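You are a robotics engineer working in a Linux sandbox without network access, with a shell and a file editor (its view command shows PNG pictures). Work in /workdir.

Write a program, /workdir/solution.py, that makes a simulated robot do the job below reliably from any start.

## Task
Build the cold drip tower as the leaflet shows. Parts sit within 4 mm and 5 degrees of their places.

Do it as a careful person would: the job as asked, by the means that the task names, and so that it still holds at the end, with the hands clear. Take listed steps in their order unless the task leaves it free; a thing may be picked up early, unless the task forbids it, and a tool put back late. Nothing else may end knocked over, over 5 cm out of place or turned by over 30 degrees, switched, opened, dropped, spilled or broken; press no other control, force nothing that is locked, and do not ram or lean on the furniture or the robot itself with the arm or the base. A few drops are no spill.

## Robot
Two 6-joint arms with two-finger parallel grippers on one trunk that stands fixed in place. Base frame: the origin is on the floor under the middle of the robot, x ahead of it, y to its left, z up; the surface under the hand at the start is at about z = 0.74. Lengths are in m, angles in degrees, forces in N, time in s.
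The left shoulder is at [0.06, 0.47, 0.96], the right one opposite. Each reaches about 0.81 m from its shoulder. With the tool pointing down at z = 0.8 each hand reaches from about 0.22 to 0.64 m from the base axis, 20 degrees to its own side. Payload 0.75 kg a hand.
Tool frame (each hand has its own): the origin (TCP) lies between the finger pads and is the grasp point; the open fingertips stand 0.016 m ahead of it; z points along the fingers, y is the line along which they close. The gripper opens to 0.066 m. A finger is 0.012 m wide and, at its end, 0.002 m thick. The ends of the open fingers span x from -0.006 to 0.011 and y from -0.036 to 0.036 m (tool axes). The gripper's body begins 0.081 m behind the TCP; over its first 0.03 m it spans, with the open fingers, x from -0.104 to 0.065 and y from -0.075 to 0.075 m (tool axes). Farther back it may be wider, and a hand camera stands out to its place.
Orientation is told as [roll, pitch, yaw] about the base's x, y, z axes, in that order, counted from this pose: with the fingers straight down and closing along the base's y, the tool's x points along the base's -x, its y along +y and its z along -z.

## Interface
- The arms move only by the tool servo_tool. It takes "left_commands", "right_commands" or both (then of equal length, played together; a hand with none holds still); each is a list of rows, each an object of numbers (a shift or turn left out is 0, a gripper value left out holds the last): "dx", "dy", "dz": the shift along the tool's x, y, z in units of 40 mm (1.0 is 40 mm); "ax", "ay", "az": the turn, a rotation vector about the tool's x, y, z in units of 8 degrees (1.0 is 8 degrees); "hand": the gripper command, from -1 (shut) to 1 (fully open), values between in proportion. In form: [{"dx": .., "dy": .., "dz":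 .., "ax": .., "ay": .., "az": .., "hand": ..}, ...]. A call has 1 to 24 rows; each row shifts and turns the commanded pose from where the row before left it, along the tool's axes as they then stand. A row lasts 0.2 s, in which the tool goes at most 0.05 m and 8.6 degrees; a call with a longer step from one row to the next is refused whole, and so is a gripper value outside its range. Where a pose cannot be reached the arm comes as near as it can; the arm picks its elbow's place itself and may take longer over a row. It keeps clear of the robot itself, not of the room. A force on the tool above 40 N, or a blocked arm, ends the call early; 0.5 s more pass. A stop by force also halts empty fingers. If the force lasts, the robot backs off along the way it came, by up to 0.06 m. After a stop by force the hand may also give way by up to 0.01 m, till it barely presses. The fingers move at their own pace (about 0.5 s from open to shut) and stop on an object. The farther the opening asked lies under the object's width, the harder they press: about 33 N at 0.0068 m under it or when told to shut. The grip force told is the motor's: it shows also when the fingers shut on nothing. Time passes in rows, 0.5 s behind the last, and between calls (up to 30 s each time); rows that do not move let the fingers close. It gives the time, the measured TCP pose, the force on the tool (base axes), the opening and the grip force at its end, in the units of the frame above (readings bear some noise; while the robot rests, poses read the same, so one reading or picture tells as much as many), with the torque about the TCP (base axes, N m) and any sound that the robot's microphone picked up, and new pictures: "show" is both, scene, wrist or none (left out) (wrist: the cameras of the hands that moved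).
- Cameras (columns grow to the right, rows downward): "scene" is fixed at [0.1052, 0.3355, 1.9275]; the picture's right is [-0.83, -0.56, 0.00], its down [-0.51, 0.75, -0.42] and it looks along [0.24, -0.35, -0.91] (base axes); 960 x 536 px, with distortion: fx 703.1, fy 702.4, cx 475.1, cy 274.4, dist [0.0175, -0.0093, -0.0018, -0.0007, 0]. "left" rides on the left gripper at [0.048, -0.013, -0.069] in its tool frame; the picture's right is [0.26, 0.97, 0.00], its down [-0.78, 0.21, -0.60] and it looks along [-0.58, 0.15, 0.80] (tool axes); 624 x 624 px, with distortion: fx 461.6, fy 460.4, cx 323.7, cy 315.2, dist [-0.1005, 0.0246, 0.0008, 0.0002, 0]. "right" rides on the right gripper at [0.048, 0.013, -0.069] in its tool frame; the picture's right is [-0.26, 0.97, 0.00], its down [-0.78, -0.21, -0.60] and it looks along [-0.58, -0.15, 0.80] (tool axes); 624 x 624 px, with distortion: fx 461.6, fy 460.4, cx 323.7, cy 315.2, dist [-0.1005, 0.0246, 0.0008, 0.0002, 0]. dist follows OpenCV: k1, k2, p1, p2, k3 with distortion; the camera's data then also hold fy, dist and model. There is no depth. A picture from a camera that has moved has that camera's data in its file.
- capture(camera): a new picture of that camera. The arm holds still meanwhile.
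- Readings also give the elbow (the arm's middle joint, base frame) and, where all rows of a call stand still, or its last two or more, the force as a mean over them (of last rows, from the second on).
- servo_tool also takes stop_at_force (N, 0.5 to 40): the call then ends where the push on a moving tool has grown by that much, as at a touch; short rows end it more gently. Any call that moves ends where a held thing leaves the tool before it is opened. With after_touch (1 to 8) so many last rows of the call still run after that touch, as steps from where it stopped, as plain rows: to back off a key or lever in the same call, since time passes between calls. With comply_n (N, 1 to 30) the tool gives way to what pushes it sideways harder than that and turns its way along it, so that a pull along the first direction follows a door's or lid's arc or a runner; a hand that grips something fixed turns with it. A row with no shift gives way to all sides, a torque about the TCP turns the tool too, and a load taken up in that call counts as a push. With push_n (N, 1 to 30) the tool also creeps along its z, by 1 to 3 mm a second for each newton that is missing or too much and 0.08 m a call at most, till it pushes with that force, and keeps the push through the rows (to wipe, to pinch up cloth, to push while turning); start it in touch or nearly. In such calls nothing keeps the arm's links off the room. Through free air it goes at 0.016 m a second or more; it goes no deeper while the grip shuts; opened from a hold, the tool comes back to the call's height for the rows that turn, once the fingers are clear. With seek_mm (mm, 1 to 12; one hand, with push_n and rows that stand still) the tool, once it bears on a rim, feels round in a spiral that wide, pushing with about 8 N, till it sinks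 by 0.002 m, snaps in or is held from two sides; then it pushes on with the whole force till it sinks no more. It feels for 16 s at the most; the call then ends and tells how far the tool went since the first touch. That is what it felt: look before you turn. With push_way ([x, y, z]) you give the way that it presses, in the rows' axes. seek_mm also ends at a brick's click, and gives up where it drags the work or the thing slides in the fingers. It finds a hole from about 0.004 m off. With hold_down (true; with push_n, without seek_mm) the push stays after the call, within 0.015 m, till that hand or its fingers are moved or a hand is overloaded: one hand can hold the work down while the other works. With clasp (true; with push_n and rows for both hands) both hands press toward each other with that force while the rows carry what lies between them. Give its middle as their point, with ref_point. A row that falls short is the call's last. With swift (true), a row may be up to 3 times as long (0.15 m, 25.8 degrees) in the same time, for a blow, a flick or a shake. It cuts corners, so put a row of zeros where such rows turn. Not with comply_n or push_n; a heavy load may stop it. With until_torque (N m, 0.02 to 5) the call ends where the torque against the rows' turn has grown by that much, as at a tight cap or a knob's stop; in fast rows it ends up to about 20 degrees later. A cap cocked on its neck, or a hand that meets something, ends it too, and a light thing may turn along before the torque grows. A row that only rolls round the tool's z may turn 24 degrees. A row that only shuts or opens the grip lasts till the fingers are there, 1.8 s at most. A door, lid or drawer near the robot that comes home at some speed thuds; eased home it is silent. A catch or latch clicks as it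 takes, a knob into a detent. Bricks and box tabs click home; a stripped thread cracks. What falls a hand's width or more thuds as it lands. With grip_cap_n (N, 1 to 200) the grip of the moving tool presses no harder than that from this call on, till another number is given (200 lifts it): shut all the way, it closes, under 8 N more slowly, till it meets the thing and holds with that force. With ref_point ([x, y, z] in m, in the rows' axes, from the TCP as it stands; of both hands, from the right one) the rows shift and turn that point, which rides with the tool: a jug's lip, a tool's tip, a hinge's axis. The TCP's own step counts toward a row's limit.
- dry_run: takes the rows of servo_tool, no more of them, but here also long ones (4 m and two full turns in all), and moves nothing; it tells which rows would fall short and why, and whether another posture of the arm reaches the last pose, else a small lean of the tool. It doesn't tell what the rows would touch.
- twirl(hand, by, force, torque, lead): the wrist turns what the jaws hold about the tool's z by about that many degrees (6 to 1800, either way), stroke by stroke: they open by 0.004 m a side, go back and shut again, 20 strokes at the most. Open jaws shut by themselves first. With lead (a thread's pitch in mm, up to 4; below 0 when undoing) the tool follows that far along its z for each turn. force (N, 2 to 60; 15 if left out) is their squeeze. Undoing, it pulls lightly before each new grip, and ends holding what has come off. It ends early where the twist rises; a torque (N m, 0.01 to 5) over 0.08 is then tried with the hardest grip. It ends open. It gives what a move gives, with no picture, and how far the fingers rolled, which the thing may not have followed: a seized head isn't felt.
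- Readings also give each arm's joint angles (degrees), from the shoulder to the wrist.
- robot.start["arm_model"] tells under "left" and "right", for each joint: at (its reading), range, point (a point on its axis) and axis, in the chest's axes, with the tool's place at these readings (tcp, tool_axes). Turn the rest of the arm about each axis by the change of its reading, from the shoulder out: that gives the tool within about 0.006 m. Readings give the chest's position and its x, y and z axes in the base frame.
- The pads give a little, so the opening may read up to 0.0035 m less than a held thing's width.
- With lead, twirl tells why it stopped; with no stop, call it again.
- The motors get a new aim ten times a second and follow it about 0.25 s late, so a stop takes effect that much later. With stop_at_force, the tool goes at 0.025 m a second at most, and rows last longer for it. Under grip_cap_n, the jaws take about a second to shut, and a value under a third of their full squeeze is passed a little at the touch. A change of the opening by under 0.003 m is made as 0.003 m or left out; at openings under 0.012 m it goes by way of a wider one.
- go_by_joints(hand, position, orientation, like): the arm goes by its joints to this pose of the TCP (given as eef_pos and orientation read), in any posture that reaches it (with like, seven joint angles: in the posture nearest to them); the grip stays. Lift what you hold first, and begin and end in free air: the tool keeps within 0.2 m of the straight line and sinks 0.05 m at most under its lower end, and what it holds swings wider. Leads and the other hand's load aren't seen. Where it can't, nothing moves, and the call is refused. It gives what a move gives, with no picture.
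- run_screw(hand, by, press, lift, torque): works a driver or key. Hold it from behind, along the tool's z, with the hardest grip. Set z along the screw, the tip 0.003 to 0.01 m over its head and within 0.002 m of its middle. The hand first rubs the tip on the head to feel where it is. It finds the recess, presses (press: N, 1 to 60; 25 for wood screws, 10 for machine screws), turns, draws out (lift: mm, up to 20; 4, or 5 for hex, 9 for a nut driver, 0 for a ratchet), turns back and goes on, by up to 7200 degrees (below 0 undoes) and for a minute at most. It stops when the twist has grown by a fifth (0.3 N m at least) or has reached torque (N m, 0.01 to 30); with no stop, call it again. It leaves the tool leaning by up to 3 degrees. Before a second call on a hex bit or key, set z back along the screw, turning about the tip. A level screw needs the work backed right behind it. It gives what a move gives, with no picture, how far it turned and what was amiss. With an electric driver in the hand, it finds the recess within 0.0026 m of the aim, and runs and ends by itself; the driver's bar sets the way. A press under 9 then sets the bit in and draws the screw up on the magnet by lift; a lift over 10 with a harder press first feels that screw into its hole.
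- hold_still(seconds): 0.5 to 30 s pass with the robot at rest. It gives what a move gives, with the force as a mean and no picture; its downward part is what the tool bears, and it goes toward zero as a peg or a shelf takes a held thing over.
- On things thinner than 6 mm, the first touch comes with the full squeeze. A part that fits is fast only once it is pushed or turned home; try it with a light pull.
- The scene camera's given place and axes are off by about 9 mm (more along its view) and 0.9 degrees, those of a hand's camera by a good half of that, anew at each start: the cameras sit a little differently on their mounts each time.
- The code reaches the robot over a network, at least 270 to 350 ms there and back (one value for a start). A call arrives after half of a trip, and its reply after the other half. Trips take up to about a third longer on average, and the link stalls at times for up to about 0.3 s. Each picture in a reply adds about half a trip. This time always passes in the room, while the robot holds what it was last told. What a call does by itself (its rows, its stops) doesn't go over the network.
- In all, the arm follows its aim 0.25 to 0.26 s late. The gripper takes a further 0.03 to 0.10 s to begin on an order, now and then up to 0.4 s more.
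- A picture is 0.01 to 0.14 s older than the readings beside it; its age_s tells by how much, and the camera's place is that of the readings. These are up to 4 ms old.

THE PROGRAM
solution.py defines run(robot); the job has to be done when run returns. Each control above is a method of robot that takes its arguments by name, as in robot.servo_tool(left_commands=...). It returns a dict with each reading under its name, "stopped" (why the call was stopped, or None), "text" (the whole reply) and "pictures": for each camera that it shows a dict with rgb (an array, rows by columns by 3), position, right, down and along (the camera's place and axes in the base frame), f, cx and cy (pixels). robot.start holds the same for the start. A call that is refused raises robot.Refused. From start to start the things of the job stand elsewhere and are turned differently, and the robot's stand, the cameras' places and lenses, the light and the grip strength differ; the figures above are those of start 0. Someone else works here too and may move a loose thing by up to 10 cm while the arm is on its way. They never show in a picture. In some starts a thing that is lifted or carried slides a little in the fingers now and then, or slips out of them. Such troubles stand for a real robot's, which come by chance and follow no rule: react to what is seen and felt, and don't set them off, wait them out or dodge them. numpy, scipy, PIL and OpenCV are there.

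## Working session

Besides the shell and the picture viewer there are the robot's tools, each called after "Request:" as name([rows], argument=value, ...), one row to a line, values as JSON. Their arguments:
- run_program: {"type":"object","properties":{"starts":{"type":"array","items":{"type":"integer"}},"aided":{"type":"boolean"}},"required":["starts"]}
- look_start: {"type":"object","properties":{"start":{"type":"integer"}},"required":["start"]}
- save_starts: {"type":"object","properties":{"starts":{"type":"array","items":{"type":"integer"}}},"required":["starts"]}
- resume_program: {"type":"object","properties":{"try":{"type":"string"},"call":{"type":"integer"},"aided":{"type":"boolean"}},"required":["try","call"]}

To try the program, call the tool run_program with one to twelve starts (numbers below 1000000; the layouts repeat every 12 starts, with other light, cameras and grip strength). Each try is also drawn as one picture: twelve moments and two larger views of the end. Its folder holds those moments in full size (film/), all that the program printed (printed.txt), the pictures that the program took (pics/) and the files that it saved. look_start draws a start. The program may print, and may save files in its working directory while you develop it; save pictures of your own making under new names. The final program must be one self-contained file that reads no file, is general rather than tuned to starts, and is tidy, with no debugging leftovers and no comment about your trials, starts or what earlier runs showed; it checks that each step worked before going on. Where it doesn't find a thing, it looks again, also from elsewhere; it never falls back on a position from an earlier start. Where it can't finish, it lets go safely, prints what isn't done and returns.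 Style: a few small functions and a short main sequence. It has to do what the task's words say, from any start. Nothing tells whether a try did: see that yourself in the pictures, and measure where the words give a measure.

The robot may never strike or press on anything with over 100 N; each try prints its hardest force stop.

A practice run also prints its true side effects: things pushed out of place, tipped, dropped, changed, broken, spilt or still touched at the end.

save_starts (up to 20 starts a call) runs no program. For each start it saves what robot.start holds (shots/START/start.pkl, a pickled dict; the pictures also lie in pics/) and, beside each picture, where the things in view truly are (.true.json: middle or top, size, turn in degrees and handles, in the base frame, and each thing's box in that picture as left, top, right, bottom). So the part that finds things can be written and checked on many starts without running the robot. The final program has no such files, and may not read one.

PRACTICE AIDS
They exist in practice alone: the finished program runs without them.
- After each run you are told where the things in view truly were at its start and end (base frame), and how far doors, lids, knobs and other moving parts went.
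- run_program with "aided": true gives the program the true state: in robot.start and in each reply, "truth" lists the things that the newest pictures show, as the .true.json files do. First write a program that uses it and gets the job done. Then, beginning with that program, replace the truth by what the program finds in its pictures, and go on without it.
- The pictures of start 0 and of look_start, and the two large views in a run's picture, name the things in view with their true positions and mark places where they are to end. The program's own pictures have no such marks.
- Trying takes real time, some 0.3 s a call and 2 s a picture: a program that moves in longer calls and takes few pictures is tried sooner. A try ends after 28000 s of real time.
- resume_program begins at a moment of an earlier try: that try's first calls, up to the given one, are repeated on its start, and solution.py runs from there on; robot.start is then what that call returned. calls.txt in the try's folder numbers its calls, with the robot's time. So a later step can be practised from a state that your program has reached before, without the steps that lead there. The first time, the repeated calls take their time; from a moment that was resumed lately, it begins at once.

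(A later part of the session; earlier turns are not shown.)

```bash
cd /workdir; python3 -c "
import json,pickle,numpy as np
for i in range(12):
    th={}
    for c in ['scene','left','right']:
      t=json.load(open(f'shots/{i}/pics/000_{c}.true.json'))
      for x in t['things']:
        th[(x['name'],tuple(x.get('centre',x.get('top',[]))))]=x
    d=pickle.load(open(f'shots/{i}/start.pkl','rb'))
    print(i, d['pictures']['scene']['position'], 'L',d['left_eef_pos'],'R',d['right_eef_pos'],d['chest position'])
    pil=np.array([k[1] for k in th if k[0]=='walnut pillar'])
    print('   pillars',len(pil),pil.mean(0).round(3)[:2], end='; ')
    for k,x in th.items():
        if k[0]=='walnut pillar': continue
        if k[0] in ('tower base','walnut shelf','tower leaflet'): print(k[0].split()[-1],k[1][:2],x['yaw'],end='; ')
        elif k[0] in ('glass carafe','grounds chamber','white filter','water flask','flask lid'): print(k[0].split()[-1],k[1][:2],end='; ')
        elif k[0] not in ('roast sign','peg board'): print('OTHER',k[0],end='; ')
    print()
"
```

```text
0 [0.1052 0.3355 1.9275] L [0.3646, 0.6681, 1.0665] R [0.3414, -0.2408, 1.0732] [0.0001, 0.0, 0.96]
   pillars 6 [0.557 0.153]; base (0.539, -0.124) -87.0; shelf (0.423, 0.059) -90.0; shelf (0.417, 0.221) -96.0; carafe (0.359, -0.215); chamber (0.678, -0.412); filter (0.456, -0.286); flask (0.575, -0.275); lid (0.505, -0.438); 
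1 [-0.116  -0.4658  1.6869] L [0.3295, 0.128, 1.0116] R [0.3938, -0.4716, 1.0046] [-0.0001, 0.0001, 0.9599]
   pillars 6 [0.415 0.229]; base (0.405, -0.064) -94.0; shelf (0.27, 0.119) -91.0; shelf (0.248, 0.294) -30.0; carafe (0.225, -0.265); chamber (0.21, -0.038); filter (0.339, -0.369); flask (0.431, -0.244); lid (0.518, -0.402); 
2 [0.0479 0.0339 1.9416] L [0.3872, 0.6231, 0.9655] R [0.4015, -0.4009, 1.031] [0.0, 0.0001, 0.9601]
   pillars 6 [0.544 0.098]; base (0.47, -0.183) -72.0; shelf (0.388, 0.023) -81.0; shelf (0.363, 0.204) -72.0; carafe (0.296, -0.221); chamber (0.315, -0.126); filter (0.445, -0.524); flask (0.383, -0.368); lid (0.511, -0.409); leaflet (0.715, -0.206) -90.0; 
3 [-0.155   0.8257  2.0619] L [0.3218, 0.7202, 1.0203] R [0.3264, -0.1347, 1.0311] [-0.0001, -0.0, 0.9599]
   pillars 6 [0.553 0.25 ]; base (0.484, 0.028) -72.0; shelf (0.347, 0.235) -103.0; shelf (0.335, 0.422) -70.0; carafe (0.319, -0.096); chamber (0.304, -0.286); filter (0.3, 0.048); flask (0.565, -0.305); lid (0.464, -0.246); OTHER door lever; 
4 [0.1397 0.3411 1.8956] L [0.3226, 0.7195, 1.029] R [0.333, -0.1164, 0.975] [-0.0002, -0.0002, 0.9599]
   pillars 6 [0.597 0.296]; base (0.524, -0.029) -85.0; shelf (0.362, 0.154) -93.0; shelf (0.427, 0.329) 18.0; carafe (0.403, -0.183); chamber (0.308, -0.2); filter (0.529, -0.373); flask (0.533, -0.203); lid (0.646, -0.328); 
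5 [0.0828 0.1977 1.935 ] L [0.3704, 0.6585, 1.0491] R [0.4279, -0.2394, 0.9906] [0.0, -0.0, 0.96]
   pillars 6 [0.528 0.164]; base (0.488, -0.114) -91.0; shelf (0.356, 0.065) -90.0; shelf (0.359, 0.241) -167.0; carafe (0.323, -0.294); chamber (0.359, -0.425); filter (0.617, -0.396); flask (0.445, -0.274); lid (0.504, -0.388); leaflet (0.71, -0.056) -86.0; OTHER door lever; 
6 [ 0.0227 -0.222   2.2064] L [0.3602, 0.6705, 0.9711] R [0.3606, -0.2107, 1.0209] [-0.0001, -0.0001, 0.9601]
   pillars 6 [0.537 0.234]; base (0.422, -0.074) -98.0; shelf (0.389, 0.109) -90.0; shelf (0.35, 0.288) 32.0; carafe (0.405, -0.425); chamber (0.381, -0.305); filter (0.498, -0.369); flask (0.511, -0.238); lid (0.643, -0.343); OTHER door lever; leaflet (0.729, -0.074) -90.0; 
7 [0.0291 0.3824 2.1032] L [0.3522, 0.2265, 1.0694] R [0.3208, -0.1479, 1.0193] [-0.0001, -0.0, 0.9599]
   pillars 6 [0.534 0.29 ]; base (0.464, 0.02) -108.0; shelf (0.356, 0.215) -90.0; shelf (0.325, 0.366) 178.0; carafe (0.303, -0.017); chamber (0.284, -0.156); filter (0.41, -0.169); flask (0.481, -0.29); lid (0.611, -0.258); 
8 [0.0031 0.2262 2.1071] L [0.3015, 0.1868, 1.0806] R [0.3399, -0.0897, 0.9795] [-0.0002, 0.0, 0.9601]
   pillars 6 [0.509 0.343]; base (0.499, 0.026) -104.0; shelf (0.343, 0.231) -85.0; shelf (0.326, 0.404) 9.0; carafe (0.396, -0.279); chamber (0.3, -0.313); filter (0.371, -0.123); flask (0.312, -0.014); lid (0.573, -0.26); leaflet (0.717, 0.022) -90.0; 
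9 [0.1662 0.4057 1.8951] L [0.3223, 0.7209, 1.0466] R [0.3125, -0.166, 1.0611] [-0.0001, 0.0001, 0.9602]
   pillars 6 [0.603 0.25 ]; base (0.5, -0.008) -94.0; shelf (0.368, 0.176) -99.0; shelf (0.422, 0.369) 31.0; carafe (0.323, -0.142); chamber (0.312, -0.039); filter (0.654, -0.279); flask (0.461, -0.186); lid (0.419, -0.345); 
10 [-0.5154  1.2176  1.7266] L [0.3824, 0.2278, 1.0167] R [0.3397, -0.0942, 1.0106] [0.0, -0.0002, 0.96]
   pillars 6 [0.522 0.343]; base (0.473, 0.031) -96.0; shelf (0.373, 0.223) -85.0; shelf (0.337, 0.398) -162.0; carafe (0.303, -0.18); chamber (0.409, -0.289); filter (0.315, -0.3); flask (0.437, -0.165); lid (0.299, -0.01); leaflet (0.709, 0.06) -93.0; 
11 [-0.0206  0.628   1.7721] L [0.377, 0.6485, 1.0699] R [0.4378, -0.3155, 0.9873] [0.0, 0.0002, 0.9599]
   pillars 6 [0.529 0.137]; base (0.449, -0.112) -92.0; shelf (0.354, 0.072) -90.0; shelf (0.362, 0.256) -121.0; carafe (0.299, -0.286); chamber (0.286, -0.388); filter (0.466, -0.475); flask (0.522, -0.317); lid (0.71, -0.427); leaflet (0.703, -0.114) -92.0; OTHER door lever; 
```

Request:
look_start(start=2)

```text
time: 0.0
left_eef_pos: [0.3872, 0.6231, 0.9655]
left_orientation: [-0.5, 1.4, 0.1]
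left_force: [0.4, 0.8, -0.7]
left_wrist_torque: [0.03, 0.06, 0.04]
left_opening: 0.0661
left_finger_force: 0.0
left_joint angles: [-25.0, 4.0, 0.0, 103.4, -0.2, 74.1, -24.9]
left_elbow: [0.1329, 0.504, 1.2551]
right_eef_pos: [0.4015, -0.4009, 1.031]
right_orientation: [-0.2, 1.0, 0.1]
right_force: [-1.5, -0.3, -0.3]
right_wrist_torque: [-0.03, 0.02, -0.02]
right_opening: 0.0661
right_finger_force: 0.1
right_joint angles: [11.4, -1.1, 0.0, 96.9, 0.0, 85.3, 11.3]
right_elbow: [0.1131, -0.4591, 1.2609]
chest position: [0.0, 0.0001, 0.9601]
chest axes: [[1.0, 0.0, 0.0], [0.0, 1.0, 0.0], [0.0, 0.0, 1.0]]
pictures: runs/002_start2/pics/000_scene.png, runs/002_start2/pics/000_right.png, runs/002_start2/pics/000_left.png
```

View /workdir/runs/002_start2/pics/000_scene.png

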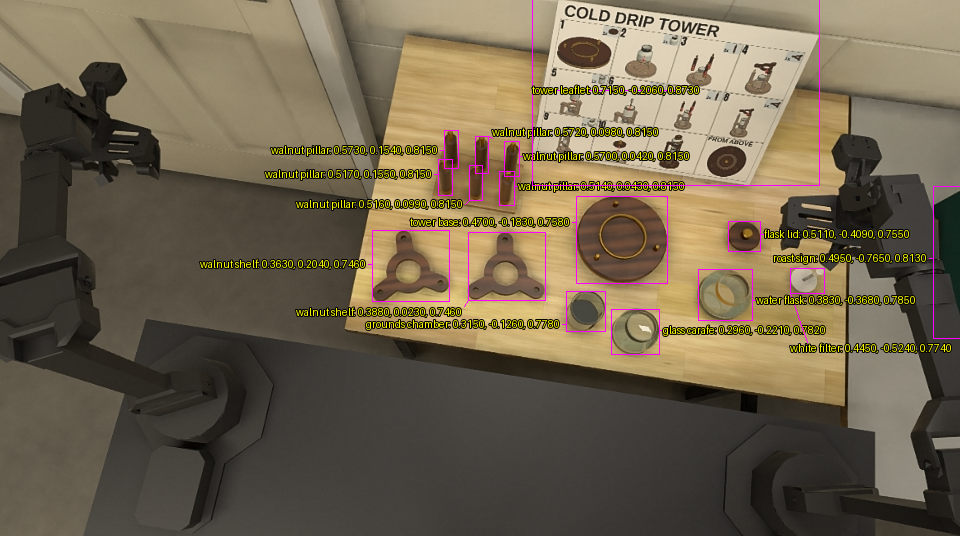

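```bash
mkdir -p /workdir/dev && cd /workdir && cat > dev/base0.py <<'EOF'
import numpy as np, cv2, pickle
from scipy.spatial.transform import Rotation as Rot
R0 = np.diag([-1., 1, -1])
SH = {'left': np.array([0.06, 0.47, 0.96]), 'right': np.array([0.06, -0.47, 0.96])}
def rpy2R(o): return Rot.from_euler('xyz', o, degrees=True).as_matrix() @ R0
def R2rpy(R): return Rot.from_matrix(R @ R0).as_euler('xyz', degrees=True)
def toolR(heading, tilt, roll=0):
    """heading about z, tilt from straight down outward, roll about the tool z"""
    return Rot.from_euler('yz', [-tilt, heading], degrees=True).as_matrix() @ R0 @ Rot.from_euler('z', roll, degrees=True).as_matrix()
class Arm:
    def __init__(s, robot, side):
        s.robot, s.side = robot, side
        s.r = robot.start
        s.p, s.R = s.read()
    def read(s):
        return np.array(s.r[s.side + '_eef_pos']), rpy2R(s.r[s.side + '_orientation'])
    def rows(s, p, R, step=0.04, turn=8., hand=None):
        rv = Rot.from_matrix(s.R.T @ R).as_rotvec(degrees=True)
        n = max(1, int(np.ceil(max(np.linalg.norm(p - s.p) / step, np.linalg.norm(rv) / turn))))
        out = []
        for i in range(n):
            Ri = s.R @ Rot.from_rotvec(rv * i / n, degrees=True).as_matrix()
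            d = Ri.T @ (p - s.p) / n / 0.04
            a = rv / n / 8
            row = dict(dx=d[0], dy=d[1], dz=d[2], ax=a[0], ay=a[1], az=a[2])
            if hand is not None: row['hand'] = hand
            out.append({k: float(v) for k, v in row.items()})
        return out
    def go(s, p, R, step=0.04, turn=8., hand=None, show='none', still=0, **kw):
        p = np.array(p, float)
        rows = s.rows(p, R, step, turn, hand) + [{'dx': 0.}] * still
        while rows:
            a = dict(kw); a[s.side + '_commands'] = rows[:24]; rows = rows[24:]
            if not rows and show != 'none': a['show'] = show
            s.r = s.robot.servo_tool(**a)
        s.p, s.R = p, R
        q, Q = s.read()
        print(s.side, 'cmd', p.round(4), 'err mm', ((q - p) * 1000).round(1), 'deg', Rot.from_matrix(Q @ R.T).as_rotvec(degrees=True).round(1), 'F', s.r[s.side + '_force'], 'open', s.r[s.side + '_opening'], 'q', s.r[s.side + '_joint angles'], s.r['stopped'])
        return s.r
    def look(s, target, heading, tilt, dist, hand=None):
        """put target on the camera's axis at dist from the camera"""
        R = toolR(heading, tilt)
        c = np.array([0.048, 0.013 if s.side == 'right' else -0.013, -0.069])
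        v = -c / np.linalg.norm(c)
        p = np.array(target) - R @ (c + v * dist)
        return s.go(p, R, show='wrist', still=2, hand=hand)
EOF
cat dev/base0.py > solution.py; cat >> solution.py <<'EOF'
def run(robot):
    a = Arm(robot, 'right')
    r = a.go([0.40, -0.33, 1.03], toolR(10, 10))
    print(r['text']); print({k: v for k, v in r.items() if k not in ('text',)})
    # leaflet close-ups
    for z, x in ((0.93, 0.725), (0.86, 0.69), (0.79, 0.65)):
        for y in (-0.35, -0.255, -0.16, -0.065):
            a.look([x, y, z], 9, 20, 0.19)
    r = a.look([0.69, -0.2, 0.87], 9, 20, 0.40)
    print(r['text'])
    a.look([0.47, -0.183, 0.76], 30, 0, 0.25)
    a.look([0.47, -0.183, 0.76], 30, 15, 0.2)
EOF
```

```text
(no output)
```

Request:
run_program(starts=[2], aided=true)

```text
start 2: the program ran to its end; ended at 34 s after 16 calls; force stops 0; side effects: none; picture: runs/003_start2/film.png
truly, at the start (base frame, m): tower base middle [0.47, -0.183, 0.758], turned -72.0 degrees; walnut pillar middle [0.517, 0.155, 0.815], turned 88.0 degrees; walnut pillar middle [0.516, 0.099, 0.815], turned 88.0 degrees; walnut pillar middle [0.514, 0.043, 0.815], turned 88.0 degrees; walnut pillar middle [0.573, 0.154, 0.815], turned 88.0 degrees; walnut pillar middle [0.572, 0.098, 0.815], turned 88.0 degrees; walnut pillar middle [0.57, 0.042, 0.815], turned 88.0 degrees; walnut shelf middle [0.388, 0.023, 0.746], turned -81.0 degrees; walnut shelf middle [0.363, 0.204, 0.746], turned -72.0 degrees; glass carafe middle [0.296, -0.221, 0.782], turned 101.0 degrees; grounds chamber middle [0.315, -0.126, 0.778], turned 98.0 degrees; white filter middle [0.445, -0.524, 0.774], turned -59.0 degrees; water flask middle [0.383, -0.368, 0.785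], turned -175.0 degrees; flask lid middle [0.511, -0.409, 0.755], turned -83.0 degrees; tower leaflet middle [0.715, -0.206, 0.873], turned -90.0 degrees; roast sign middle [0.495, -0.765, 0.813], turned 0.0 degrees
truly, at the end (base frame, m): tower base middle [0.47, -0.183, 0.758], turned -72.0 degrees; walnut pillar middle [0.517, 0.155, 0.815], turned 88.0 degrees; walnut pillar middle [0.516, 0.099, 0.815], turned 88.0 degrees; walnut pillar middle [0.514, 0.043, 0.815], turned 88.0 degrees; walnut pillar middle [0.573, 0.154, 0.815], turned 88.0 degrees; walnut pillar middle [0.572, 0.098, 0.815], turned 88.0 degrees; walnut pillar middle [0.57, 0.042, 0.815], turned 88.0 degrees; walnut shelf middle [0.388, 0.023, 0.746], turned -81.0 degrees; walnut shelf middle [0.363, 0.204, 0.746], turned -72.0 degrees; glass carafe middle [0.296, -0.221, 0.782], turned 101.0 degrees; grounds chamber middle [0.315, -0.126, 0.778], turned 98.0 degrees; white filter middle [0.445, -0.524, 0.774], turned -59.0 degrees; water flask middle [0.383, -0.368, 0.785], turned -175.0 degrees; flask lid middle [0.511, -0.409, 0.755], turned -83.0 degrees; tower leaflet middle [0.715, -0.206, 0.873], turned -90.0 degrees; roast sign middle [0.495, -0.765, 0.813], turned 0.0 degrees
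truly, parts that move: door turns from 0 (shut) to 100 (open) degrees: 0 at the start, 0 to 0 on the way, 0 at the end
6038 -0.2524  0.9197] err mm [  -3.7 -155.6   -8.3] deg [-0.1  1.3  0.1] F [1.4, 0.5, -3.6] open 0.0661 q [6.1, 28.5, 0.0, 80.0, 1.4, 52.9, -3.7] None
right cmd [ 0.6038 -0.1574  0.9197] err mm [  -2.6 -156.2   -0.9] deg [-0.2  0.4  0.1] F [-12.9, -3.2, -0.9] open 0.0661 q [17.1, 31.4, 0.0, 73.6, -3.4, 55.6, 9.4] None
right cmd [ 0.6038 -0.0624  0.9197] err mm [  -1.2 -157.2   -1. ] deg [-0.4  0.3  0.2] F [-14.3, -7.6, -0.7] open 0.0661 q [26.8, 39.7, 0.0, 59.2, -7.0, 62.7, 19.8] None
right cmd [ 0.5638 -0.3474  0.8497] err mm [  -1.2 -154.    -5.4] deg [ 0.4  0.8 -0.1] F [8.4, 0.2, -0.4] open 0.0661 q [-5.6, 27.3, 0.0, 96.5, 8.4, 38.0, -20.2] None
right cmd [ 0.5638 -0.2524  0.8497] err mm [  -4.9 -156.1   -6.1] deg [-0.1  1.1  0. ] F [-3.0, -1.2, -3.4] open 0.0661 q [6.7, 27.0, 0.0, 97.0, 1.4, 37.2, -3.4] None
right cmd [ 0.5638 -0.1574  0.8497] err mm [  -1.  -155.8    1.7] deg [-0.2  0.3  0. ] F [-11.1, -4.3, 1.3] open 0.0661 q [18.6, 29.8, 0.0, 90.4, -5.2, 40.5, 12.9] None
right cmd [ 0.5638 -0.0624  0.8497] err mm [  -1.3 -156.1   -0.9] deg [-0.5  0.2  0. ] F [-12.1, -6.9, 0.7] open 0.0661 q [29.1, 36.8, 0.0, 78.4, -9.6, 46.8, 25.4] None
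right cmd [ 0.4312 -0.1923  1.0493] err mm [   0.4 -154.    -4.3] deg [-0.3  0.2 -0.1] F [8.2, 3.9, 1.4] open 0.0661 q [20.5, -6.1, 0.0, 102.2, -4.6, 64.7, 12.8] None
time: 29.2
left_eef_pos: [0.3874, 0.6231, 0.9659]
left_orientation: [-0.4, 1.5, 0.0]
left_force: [-0.8, 0.1, -0.1]
left_mean force: [-0.27, 0.09, -0.14]
left_wrist_torque: [-0.01, -0.01, -0.01]
left_opening: 0.0661
left_finger_force: 0.1
left_joint angles: [-24.9, 4.0, 0.0, 103.3, -0.4, 74.2, -24.8]
left_elbow: [0.1329, 0.504, 1.2551]
right_eef_pos: [0.4316, -0.3463, 1.045]
right_orientation: [-0.3, -19.8, 9.0]
right_force: [8.2, 3.9, 1.4]
right_mean force: [8.03, 4.13, 2.21]
right_wrist_torque: [0.02, -0.16, -0.07]
right_opening: 0.0661
right_finger_force: 0.1
right_joint angles: [20.5, -6.1, 0.0, 102.2, -4.6, 64.7, 12.8]
right_elbow: [0.0858, -0.4601, 1.2651]
right joints allow a turn about the tool's z of: [160.0, -180.0]
chest position: [0.0, 0.0001, 0.9601]
chest axes: [[1.0, 0.0, 0.0], [0.0, 1.0, 0.0], [0.0, 0.0, 1.0]]
right cmd [ 0.3768 -0.2077  0.8938] err mm [   2.3 -152.4    2.9] deg [ 0.2 -0.7  0.2] F [0.2, 1.8, 3.5] open 0.0661 q [19.1, 4.0, 0.0, 117.9, -0.1, 57.4, -11.1] None
right cmd [ 0.386  -0.2112  0.8333] err mm [   2.6 -152.6    4.5] deg [ 0.3 -0.7 -0. ] F [-1.0, 1.1, 2.7] open 0.0661 q [15.8, 6.1, 0.0, 131.6, 8.0, 27.3, -20.9] None
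```

```bash
cd /workdir; ls runs/003_start2 runs/003_start2/pics | head -70; head -c 2500 runs/003_start2/printed.txt | cut -c1-400; echo; grep "^right cmd" runs/003_start2/printed.txt | head -7; head -5 runs/003_start2/calls.txt | cut -c1-300
```

```text
runs/003_start2:
calls.txt
film
film.png
pics
printed.txt
solution.py

runs/003_start2/pics:
000_left.json
000_left.png
000_right.json
000_right.png
000_scene.json
000_scene.png
002_right.json
002_right.png
003_right.json
003_right.png
005_right.json
005_right.png
006_right.json
006_right.png
007_right.json
007_right.png
009_right.json
009_right.png
010_right.json
010_right.png
011_right.json
011_right.png
013_right.json
013_right.png
014_right.json
014_right.png
015_right.json
015_right.png
017_right.json
017_right.png
018_right.json
018_right.png
019_right.json
019_right.png
021_right.json
021_right.png
right cmd [ 0.4  -0.33  1.03] err mm [ 3.2  1.  -1.9] deg [-0.1  0.7 -0.1] F [9.0, 4.0, 2.4] open 0.0661 q [23.5, -3.4, 0.0, 100.6, -2.3, 73.8, 14.0] None
time: 1.2
left_eef_pos: [0.3869, 0.6234, 0.9655]
left_orientation: [-0.4, 1.5, 0.0]
left_force: [-1.9, 0.2, -0.9]
left_wrist_torque: [-0.01, -0.12, -0.08]
left_opening: 0.0661
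left_finger_force: 0.1
left_joint angles: [-25.0, 4.0, 0.0, 103.4, -0.3, 74.2, -24.9]
left_elbow: [0.1329, 0.504, 1.2551]
right_eef_pos: [0.4032, -0.329, 1.0281]
right_orientation: [0.0, -9.3, 9.9]
right_force: [9.0, 4.0, 2.4]
right_wrist_torque: [0.01, 0.06, 0.07]
right_opening: 0.0661
right_finger_force: 0.0
right_joint angles: [23.5, -3.4, 0.0, 100.6, -2.3, 73.8, 14.0]
right_elbow: [0.0979, -0.453, 1.2629]
right joints allow a turn about the tool's z of: [160.0, -190.0]
chest position: [0.0, 0.0001, 0.9601]
chest axes: [[1.0, 0.0, 0.0], [0.0, 1.0, 0.0], [0.0, 0.0, 1.0]]
{'stopped': None, 'time': 1.2, 'left_eef_pos': [0.3869, 0.6234, 0.9655], 'left_orientation': [-0.4, 1.5, 0.0], 'left_force': [-1.9, 0.2, -0.9], 'left_wrist_torque': [-0.01, -0.12, -0.08], 'left_opening': 0.0661, 'left_finger_force': 0.1, 'left_joint angles': [-25.0, 4.0, 0.0, 103.4, -0.3, 74.2, -24.9], 'left_elbow': [0.1329, 0.504, 1.2551], 'right_eef_pos': [0.4032, -0.329, 1.0281], 'right_orienta

right cmd [ 0.4  -0.33  1.03] err mm [ 3.2  1.  -1.9] deg [-0.1  0.7 -0.1] F [9.0, 4.0, 2.4] open 0.0661 q [23.5, -3.4, 0.0, 100.6, -2.3, 73.8, 14.0] None
right cmd [ 0.6388 -0.3474  0.9897] err mm [-2.1  1.6 -1.2] deg [-0.   0.6  0. ] F [-17.0, -3.9, -3.2] open 0.0661 q [12.5, 35.8, 0.0, 52.7, -1.2, 72.2, 3.6] None
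right cmd [ 0.6388 -0.2524  0.9897] err mm [-1.6  0.7 -1.4] deg [-0.3  0.6  0.4] F [-15.7, -6.5, -4.1] open 0.0661 q [22.1, 45.8, 0.0, 34.5, -4.4, 80.8, 12.6] None
right cmd [ 0.6388 -0.1574  0.9897] err mm [ -0.6 -60.3   5.9] deg [ 0.2 -0.5  0.4] F [-1.8, -0.6, 2.6] open 0.0661 q [25.3, 55.7, 0.0, 14.2, -5.4, 90.3, 14.8] None
right cmd [ 0.6388 -0.0624  0.9897] err mm [  -1.1 -157.1   -1.4] deg [-0.4  0.3 -0.1] F [-5.4, -4.2, 0.5] open 0.0661 q [25.3, 56.4, 0.0, 14.0, -5.7, 90.8, 15.2] None
right cmd [ 0.6038 -0.3474  0.9197] err mm [  -1.  -155.8   -8.4] deg [ 0.3  1.2 -0.3] F [14.2, -1.2, -1.1] open 0.0661 q [-5.3, 28.7, 0.0, 79.6, 6.1, 53.6, -16.8] None
right cmd [ 0.6038 -0.2524  0.9197] err mm [  -3.7 -155.6   -8.3] deg [-0.1  1.3  0.1] F [1.4, 0.5, -3.6] open 0.0661 q [6.1, 28.5, 0.0, 80.0, 1.4, 52.9, -3.7] None
1 1.2 s servo_tool
2 3.8 s servo_tool
3 5.8 s servo_tool
4 7.2 s servo_tool
5 8.4 s servo_tool
```

```bash
cd /workdir; cat > dev/mont.py <<'EOF'
import sys, cv2, numpy as np
def mont(files, out, cols=3, rot=False, scale=1.0):
    ims=[]
    for f in files:
        im=cv2.imread(f) if isinstance(f,str) else f
        if rot: im=cv2.rotate(im,cv2.ROTATE_180)
        if scale!=1: im=cv2.resize(im,None,fx=scale,fy=scale,interpolation=cv2.INTER_AREA if scale<1 else cv2.INTER_CUBIC)
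        if isinstance(f,str): cv2.putText(im,f.split('/')[-1][:-4],(4,16),0,0.55,(0,255,255),1,cv2.LINE_AA)
        ims.append(im)
    h=max(i.shape[0] for i in ims); w=max(i.shape[1] for i in ims)
    ims=[cv2.copyMakeBorder(i,0,h-i.shape[0],0,w-i.shape[1],0) for i in ims]
    while len(ims)%cols: ims.append(np.zeros_like(ims[0]))
    cv2.imwrite(out,np.vstack([np.hstack(ims[i:i+cols]) for i in range(0,len(ims),cols)]))
if __name__=='__main__':
    out,cols,rot,scale=sys.argv[1],int(sys.argv[2]),sys.argv[3]=='1',float(sys.argv[4])
    mont(sys.argv[5:],out,cols,rot,scale)
EOF
P=runs/003_start2/pics; python3 dev/mont.py v/a.png 3 1 1 $P/005_right.png $P/003_right.png $P/002_right.png $P/011_right.png $P/010_right.png $P/015_right.png
```

```text
(no output)
```

View /workdir/v/a.png

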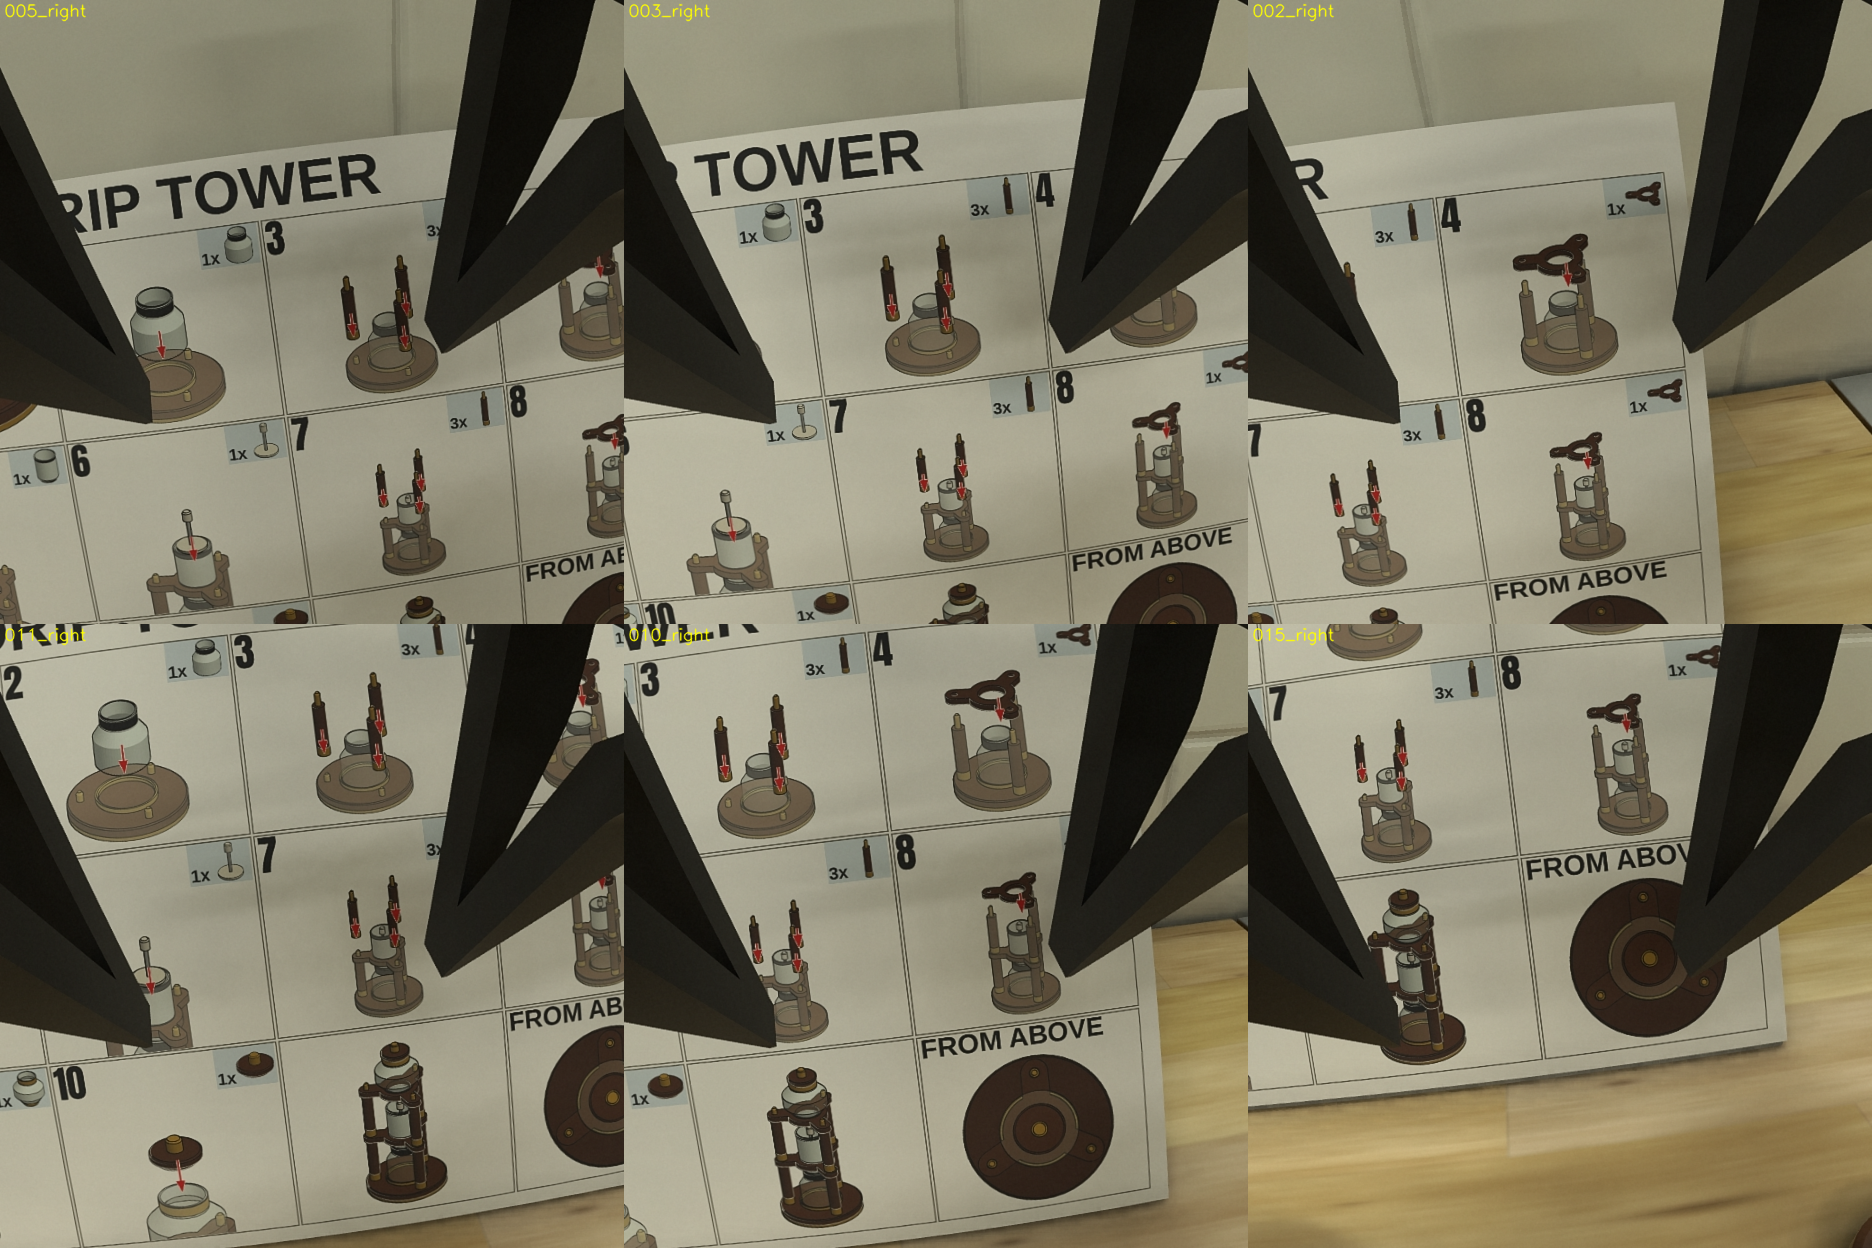

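```bash
cd /workdir; cat >> dev/base0.py <<'EOF'

def ik(side, p, R):
    """heading, shoulder, elbow, forearm roll, wrist pitch, wrist roll (deg) or None"""
    w = np.array(p) - 0.2 * R[:, 2] - SH[side]
    h = np.arctan2(w[1], w[0]); r = np.hypot(w[0], w[1]); d = np.hypot(r, w[2])
    L1, L2 = 0.30585, 0.3
    if d > L1 + L2 - 0.004: return None
    a = np.arctan2(r, w[2]) - np.arccos((L1**2 + d**2 - L2**2) / (2 * L1 * d))
    f = np.arctan2(r - L1 * np.sin(a), w[2] - L1 * np.cos(a))
    q2 = np.degrees(a) - 11.23; q4 = np.degrees(f) - q2
    F = Rot.from_euler('ZY', [h, f]).as_matrix()
    q5, q6, q7 = Rot.from_matrix(F.T @ R).as_euler('ZYZ', degrees=True)
    if abs(q5) > 90: q5, q6, q7 = q5 - 180 * np.sign(q5), -q6, q7 - 180 * np.sign(q7)
    q = np.array([np.degrees(h), q2, q4, q5, q6, q7])
    if q2 > 69 or q4 > 175 or q6 > 124 or q6 < -103: return None
    return q
def look_pose(side, target, heading, tilt, dist):
    R = toolR(heading, tilt)
    c = np.array([0.048, 0.013 if side == 'right' else -0.013, -0.069])
    return np.array(target) - R @ (c - c / np.linalg.norm(c) * dist), R
def heading_to(side, p):
    return np.degrees(np.arctan2(p[1] - SH[side][1], p[0] - SH[side][0]))
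EOF
python3 -c "
exec(open('dev/base0.py').read())
print(ik('right',[0.4032, -0.329, 1.0281],rpy2R([0.0, -9.3, 9.9])),[23.5, -3.4, 0.0, 100.6, -2.3, 73.8, 14.0])
print(ik('right',[0.4316, -0.3463, 1.045],rpy2R([-0.3, -19.8, 9.0])),[20.5, -6.1, 0.0, 102.2, -4.6, 64.7, 12.8])
print(ik('left',[0.3646, 0.6681, 1.0665],rpy2R([-0.8, 1.3, 0.2])),[-33.0, 1.8, 0.0, 86.6, -0.1, 93.2, -32.8])
"
cat dev/base0.py > solution.py; cat >> solution.py <<'EOF'
def run(robot):
    T = {}
    for t in robot.start['truth']: T.setdefault(t['name'], []).append(np.array(t.get('centre', [0,0,0])))
    log = []
    def view(a, name, target, dh, tilt, dist):
        p, R = look_pose(a.side, target, heading_to(a.side, target) + dh, tilt, dist)
        if ik(a.side, p, R) is None or p[2] < 0.775 or p[0] < 0.22:
            print('skip', name, dh, tilt, dist); return
        safe = max(0.93, p[2])
        if np.linalg.norm((p - a.p)[:2]) > 0.06 and min(p[2], a.p[2]) < 0.92:
            a.go([a.p[0], a.p[1], max(a.p[2], 0.93)], a.R)
            a.go([p[0], p[1], safe], R)
        r = a.go(p, R, show='wrist', still=2)
        log.append((name, a.side, {k: v for k, v in r.items() if k != 'pictures'}, {k: v for k, v in r['pictures'][a.side].items()}))
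    a = Arm(robot, 'right')
    for name, dz in (('tower base', 0), ('glass carafe', 0.01), ('water flask', 0.01), ('flask lid', 0), ('white filter', 0), ('grounds chamber', 0)):
        c = T[name][0] + [0, 0, dz]
        for tilt, dist in ((-30, 0.2), (0, 0.18), (25, 0.18), (45, 0.17)):
            if name == 'tower base': dist += 0.04
            view(a, name, c, 0, tilt, dist)
    a.go([0.35, -0.4, 1.0], toolR(0, 0))
    b = Arm(robot, 'left')
    for name, c in (('shelf', T['walnut shelf'][1]), ('pillar', T['walnut pillar'][0])):
        for tilt, dist in ((-30, 0.2), (0, 0.18), (25, 0.18), (45, 0.17)):
            view(b, name, c, 0, tilt, dist)
    pickle.dump(log, open('log.pkl', 'wb'))
EOF
```

```text
[ 23.50924086  -3.35664001 100.53656592  -2.26948918  73.78887045
  14.07078129] [23.5, -3.4, 0.0, 100.6, -2.3, 73.8, 14.0]
[ 20.54615367  -6.19024233 102.21625731  -4.62793651  64.6735712
  12.86757173] [20.5, -6.1, 0.0, 102.2, -4.6, 64.7, 12.8]
[3.30206809e+01 1.76908564e+00 8.66232036e+01 3.22591895e-02
 9.31337683e+01 3.28129392e+01] [-33.0, 1.8, 0.0, 86.6, -0.1, 93.2, -32.8]
```

Request:
run_program(starts=[5], aided=true)

```text
start 5: the program ran to its end; ended at 86 s after 44 calls; force stops 0; side effects: none; picture: runs/004_start5/film.png
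truly, at the start (base frame, m): tower base middle [0.488, -0.114, 0.758], turned -91.0 degrees; walnut pillar middle [0.496, 0.218, 0.815], turned 95.0 degrees; walnut pillar middle [0.5, 0.162, 0.815], turned 95.0 degrees; walnut pillar middle [0.505, 0.106, 0.815], turned 95.0 degrees; walnut pillar middle [0.551, 0.223, 0.815], turned 95.0 degrees; walnut pillar middle [0.556, 0.167, 0.815], turned 95.0 degrees; walnut pillar middle [0.561, 0.111, 0.815], turned 95.0 degrees; walnut shelf middle [0.356, 0.065, 0.746], turned -90.0 degrees; walnut shelf middle [0.359, 0.241, 0.746], turned -167.0 degrees; glass carafe middle [0.323, -0.294, 0.782], turned 83.0 degrees; grounds chamber middle [0.359, -0.425, 0.778], turned 75.0 degrees; white filter middle [0.617, -0.396, 0.774], turned 136.0 degrees; water flask middle [0.445, -0.274, 0.785], turned 19.0 degrees; flask lid middle [0.504, -0.388, 0.755], turned -120.0 degrees; tower leaflet middle [0.71, -0.056, 0.873], turned -86.0 degrees; door lever middle [0.764, 0.612, 1.021], turned to -0.0 degrees (shut 0.0, open 40.0)
truly, at the end (base frame, m): tower base middle [0.514, -0.046, 0.758], turned -92.0 degrees; walnut pillar middle [0.496, 0.218, 0.815], turned 95.0 degrees; walnut pillar middle [0.5, 0.162, 0.815], turned 95.0 degrees; walnut pillar middle [0.505, 0.106, 0.815], turned 95.0 degrees; walnut pillar middle [0.551, 0.223, 0.815], turned 95.0 degrees; walnut pillar middle [0.556, 0.167, 0.815], turned 95.0 degrees; walnut pillar middle [0.561, 0.111, 0.815], turned 95.0 degrees; walnut shelf middle [0.356, 0.065, 0.746], turned -90.0 degrees; walnut shelf middle [0.359, 0.241, 0.746], turned -167.0 degrees; glass carafe middle [0.323, -0.294, 0.782], turned 83.0 degrees; grounds chamber middle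 [0.359, -0.425, 0.778], turned 75.0 degrees; white filter middle [0.617, -0.396, 0.774], turned 136.0 degrees; water flask middle [0.445, -0.274, 0.785], turned 19.0 degrees; flask lid middle [0.504, -0.388, 0.755], turned -120.0 degrees; peg board middle [0.528, 0.165, 0.751], turned -85.0 degrees; tower leaflet middle [0.71, -0.056, 0.873], turned -86.0 degrees
truly, parts that move: door lever turns from 0 (shut) to 40 (open) degrees: -0 at the start, -0 to -0 on the way, -0 at the end
.5  2. ] F [-6.6, -3.1, -0.1] open 0.0661 q [16.1, 18.3, 0.0, 84.9, 0.5, 113.1, 6.5] None
right cmd [ 0.3469 -0.409   0.8912] err mm [21.8 30.  68.1] deg [-4.3  5.4  1.9] F [2.2, 0.3, 3.8] open 0.0661 q [16.1, 19.8, 0.0, 90.0, 0.6, 106.4, 6.4] None
right cmd [ 0.3039 -0.4186  0.855 ] err mm [18.4 24.2 69.9] deg [-4.6  6.1  1.8] F [9.1, 0.8, -0.4] open 0.0661 q [17.9, -5.0, 0.0, 123.1, -2.7, 69.2, 8.5] None
right cmd [ 0.2766 -0.4227  0.8252] err mm [15.2 20.4 75.5] deg [-4.4  5.9  1.7] F [7.8, -0.2, 1.1] open 0.0661 q [21.8, -24.0, 0.0, 148.1, -10.6, 38.9, 17.9] None
right cmd [ 0.2754 -0.4245  0.7928] err mm [13.8 17.8 78.3] deg [-4.2  4.9  1.6] F [2.1, -0.6, 1.7] open 0.0661 q [25.7, -26.0, 0.0, 166.2, -81.7, 12.4, 91.4] None
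right cmd [ 0.35 -0.4   1.  ] err mm [26.5 37.3 61.4] deg [-4.5  5.8  2.3] F [-7.7, -2.3, -3.1] open 0.0661 q [20.1, -0.2, 0.0, 90.4, -2.4, 96.9, 17.6] None
left cmd [0.3704 0.6585 1.0491] err mm [0.5 0.  0.4] deg [-0.1 -0.1  0.1] F [-0.4, -0.5, -0.6] open 0.0661 q [-31.3, 1.9, 0.0, 89.8, 0.0, 89.9, -31.2] None
left cmd [0.3407 0.2329 0.93  ] err mm [ 0.2  5.2 -4.1] deg [ 1.2 -0.1  0. ] F [-8.8, 7.2, -1.5] open 0.0661 q [39.5, 26.1, 0.0, 84.5, 0.1, 100.1, 2.3] None
left cmd [0.3407 0.2329 0.8592] err mm [ 2.7  2.4 -0.9] deg [ 0.8 -0.7  0. ] F [1.0, -0.9, 3.5] open 0.0661 q [39.5, 31.9, 0.0, 88.5, 0.2, 89.6, 2.3] None
left cmd [0.3076 0.2621 0.823 ] err mm [ 3.5  5.8 -6.4] deg [1.3 0.2 0.2] F [7.5, -4.9, -3.5] open 0.0661 q [39.3, 12.9, 0.0, 125.1, -1.2, 43.1, 3.0] None
left cmd [0.2858 0.2788 0.7932] err mm [ 7.1  5.2 -0.7] deg [2.8 2.  0.7] F [7.5, -2.8, -4.5] open 0.0661 q [40.1, 7.4, 0.0, 147.6, -32.2, 4.1, 34.7] None
skip shelf 0 45 0.17
skip pillar 0 -30 0.2
left cmd [0.2858 0.2788 0.93  ] err mm [ 7.3  2.6 -7.5] deg [3.5 2.  0.8] F [-0.1, -0.1, -5.7] open 0.0661 q [41.0, -16.6, 0.0, 137.9, -5.0, 37.7, 7.3] None
left cmd [0.4423 0.2322 0.93  ] err mm [ 3.  -2.1 -9. ] deg [ 2.7  1.8 -0.2] F [-9.0, 5.4, -0.7] open 0.0661 q [32.5, 24.3, 0.0, 82.9, -1.3, 75.9, 2.5] None
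left cmd [0.4423 0.2322 0.892 ] err mm [ 6.5 -4.2 -3.3] deg [ 2.3  1.3 -0.3] F [1.6, -1.3, 4.1] open 0.0661 q [32.4, 26.8, 0.0, 85.3, -1.3, 70.4, 2.5] None
left cmd [0.4185 0.246  0.8622] err mm [  6.7   3.2 -11.2] deg [ 3.2  2.3 -0. ] F [9.3, -4.2, -3.2] open 0.0661 q [32.2, 14.0, 0.0, 117.8, -4.9, 27.0, 5.8] None
left cmd [0.418  0.2481 0.8298] err mm [7.6 1.5 6.1] deg [6.3 8.1 0.4] F [4.4, -3.2, -1.2] open 0.0661 q [32.3, 13.8, 0.0, 128.4, -41.1, 4.0, 42.3] None
```

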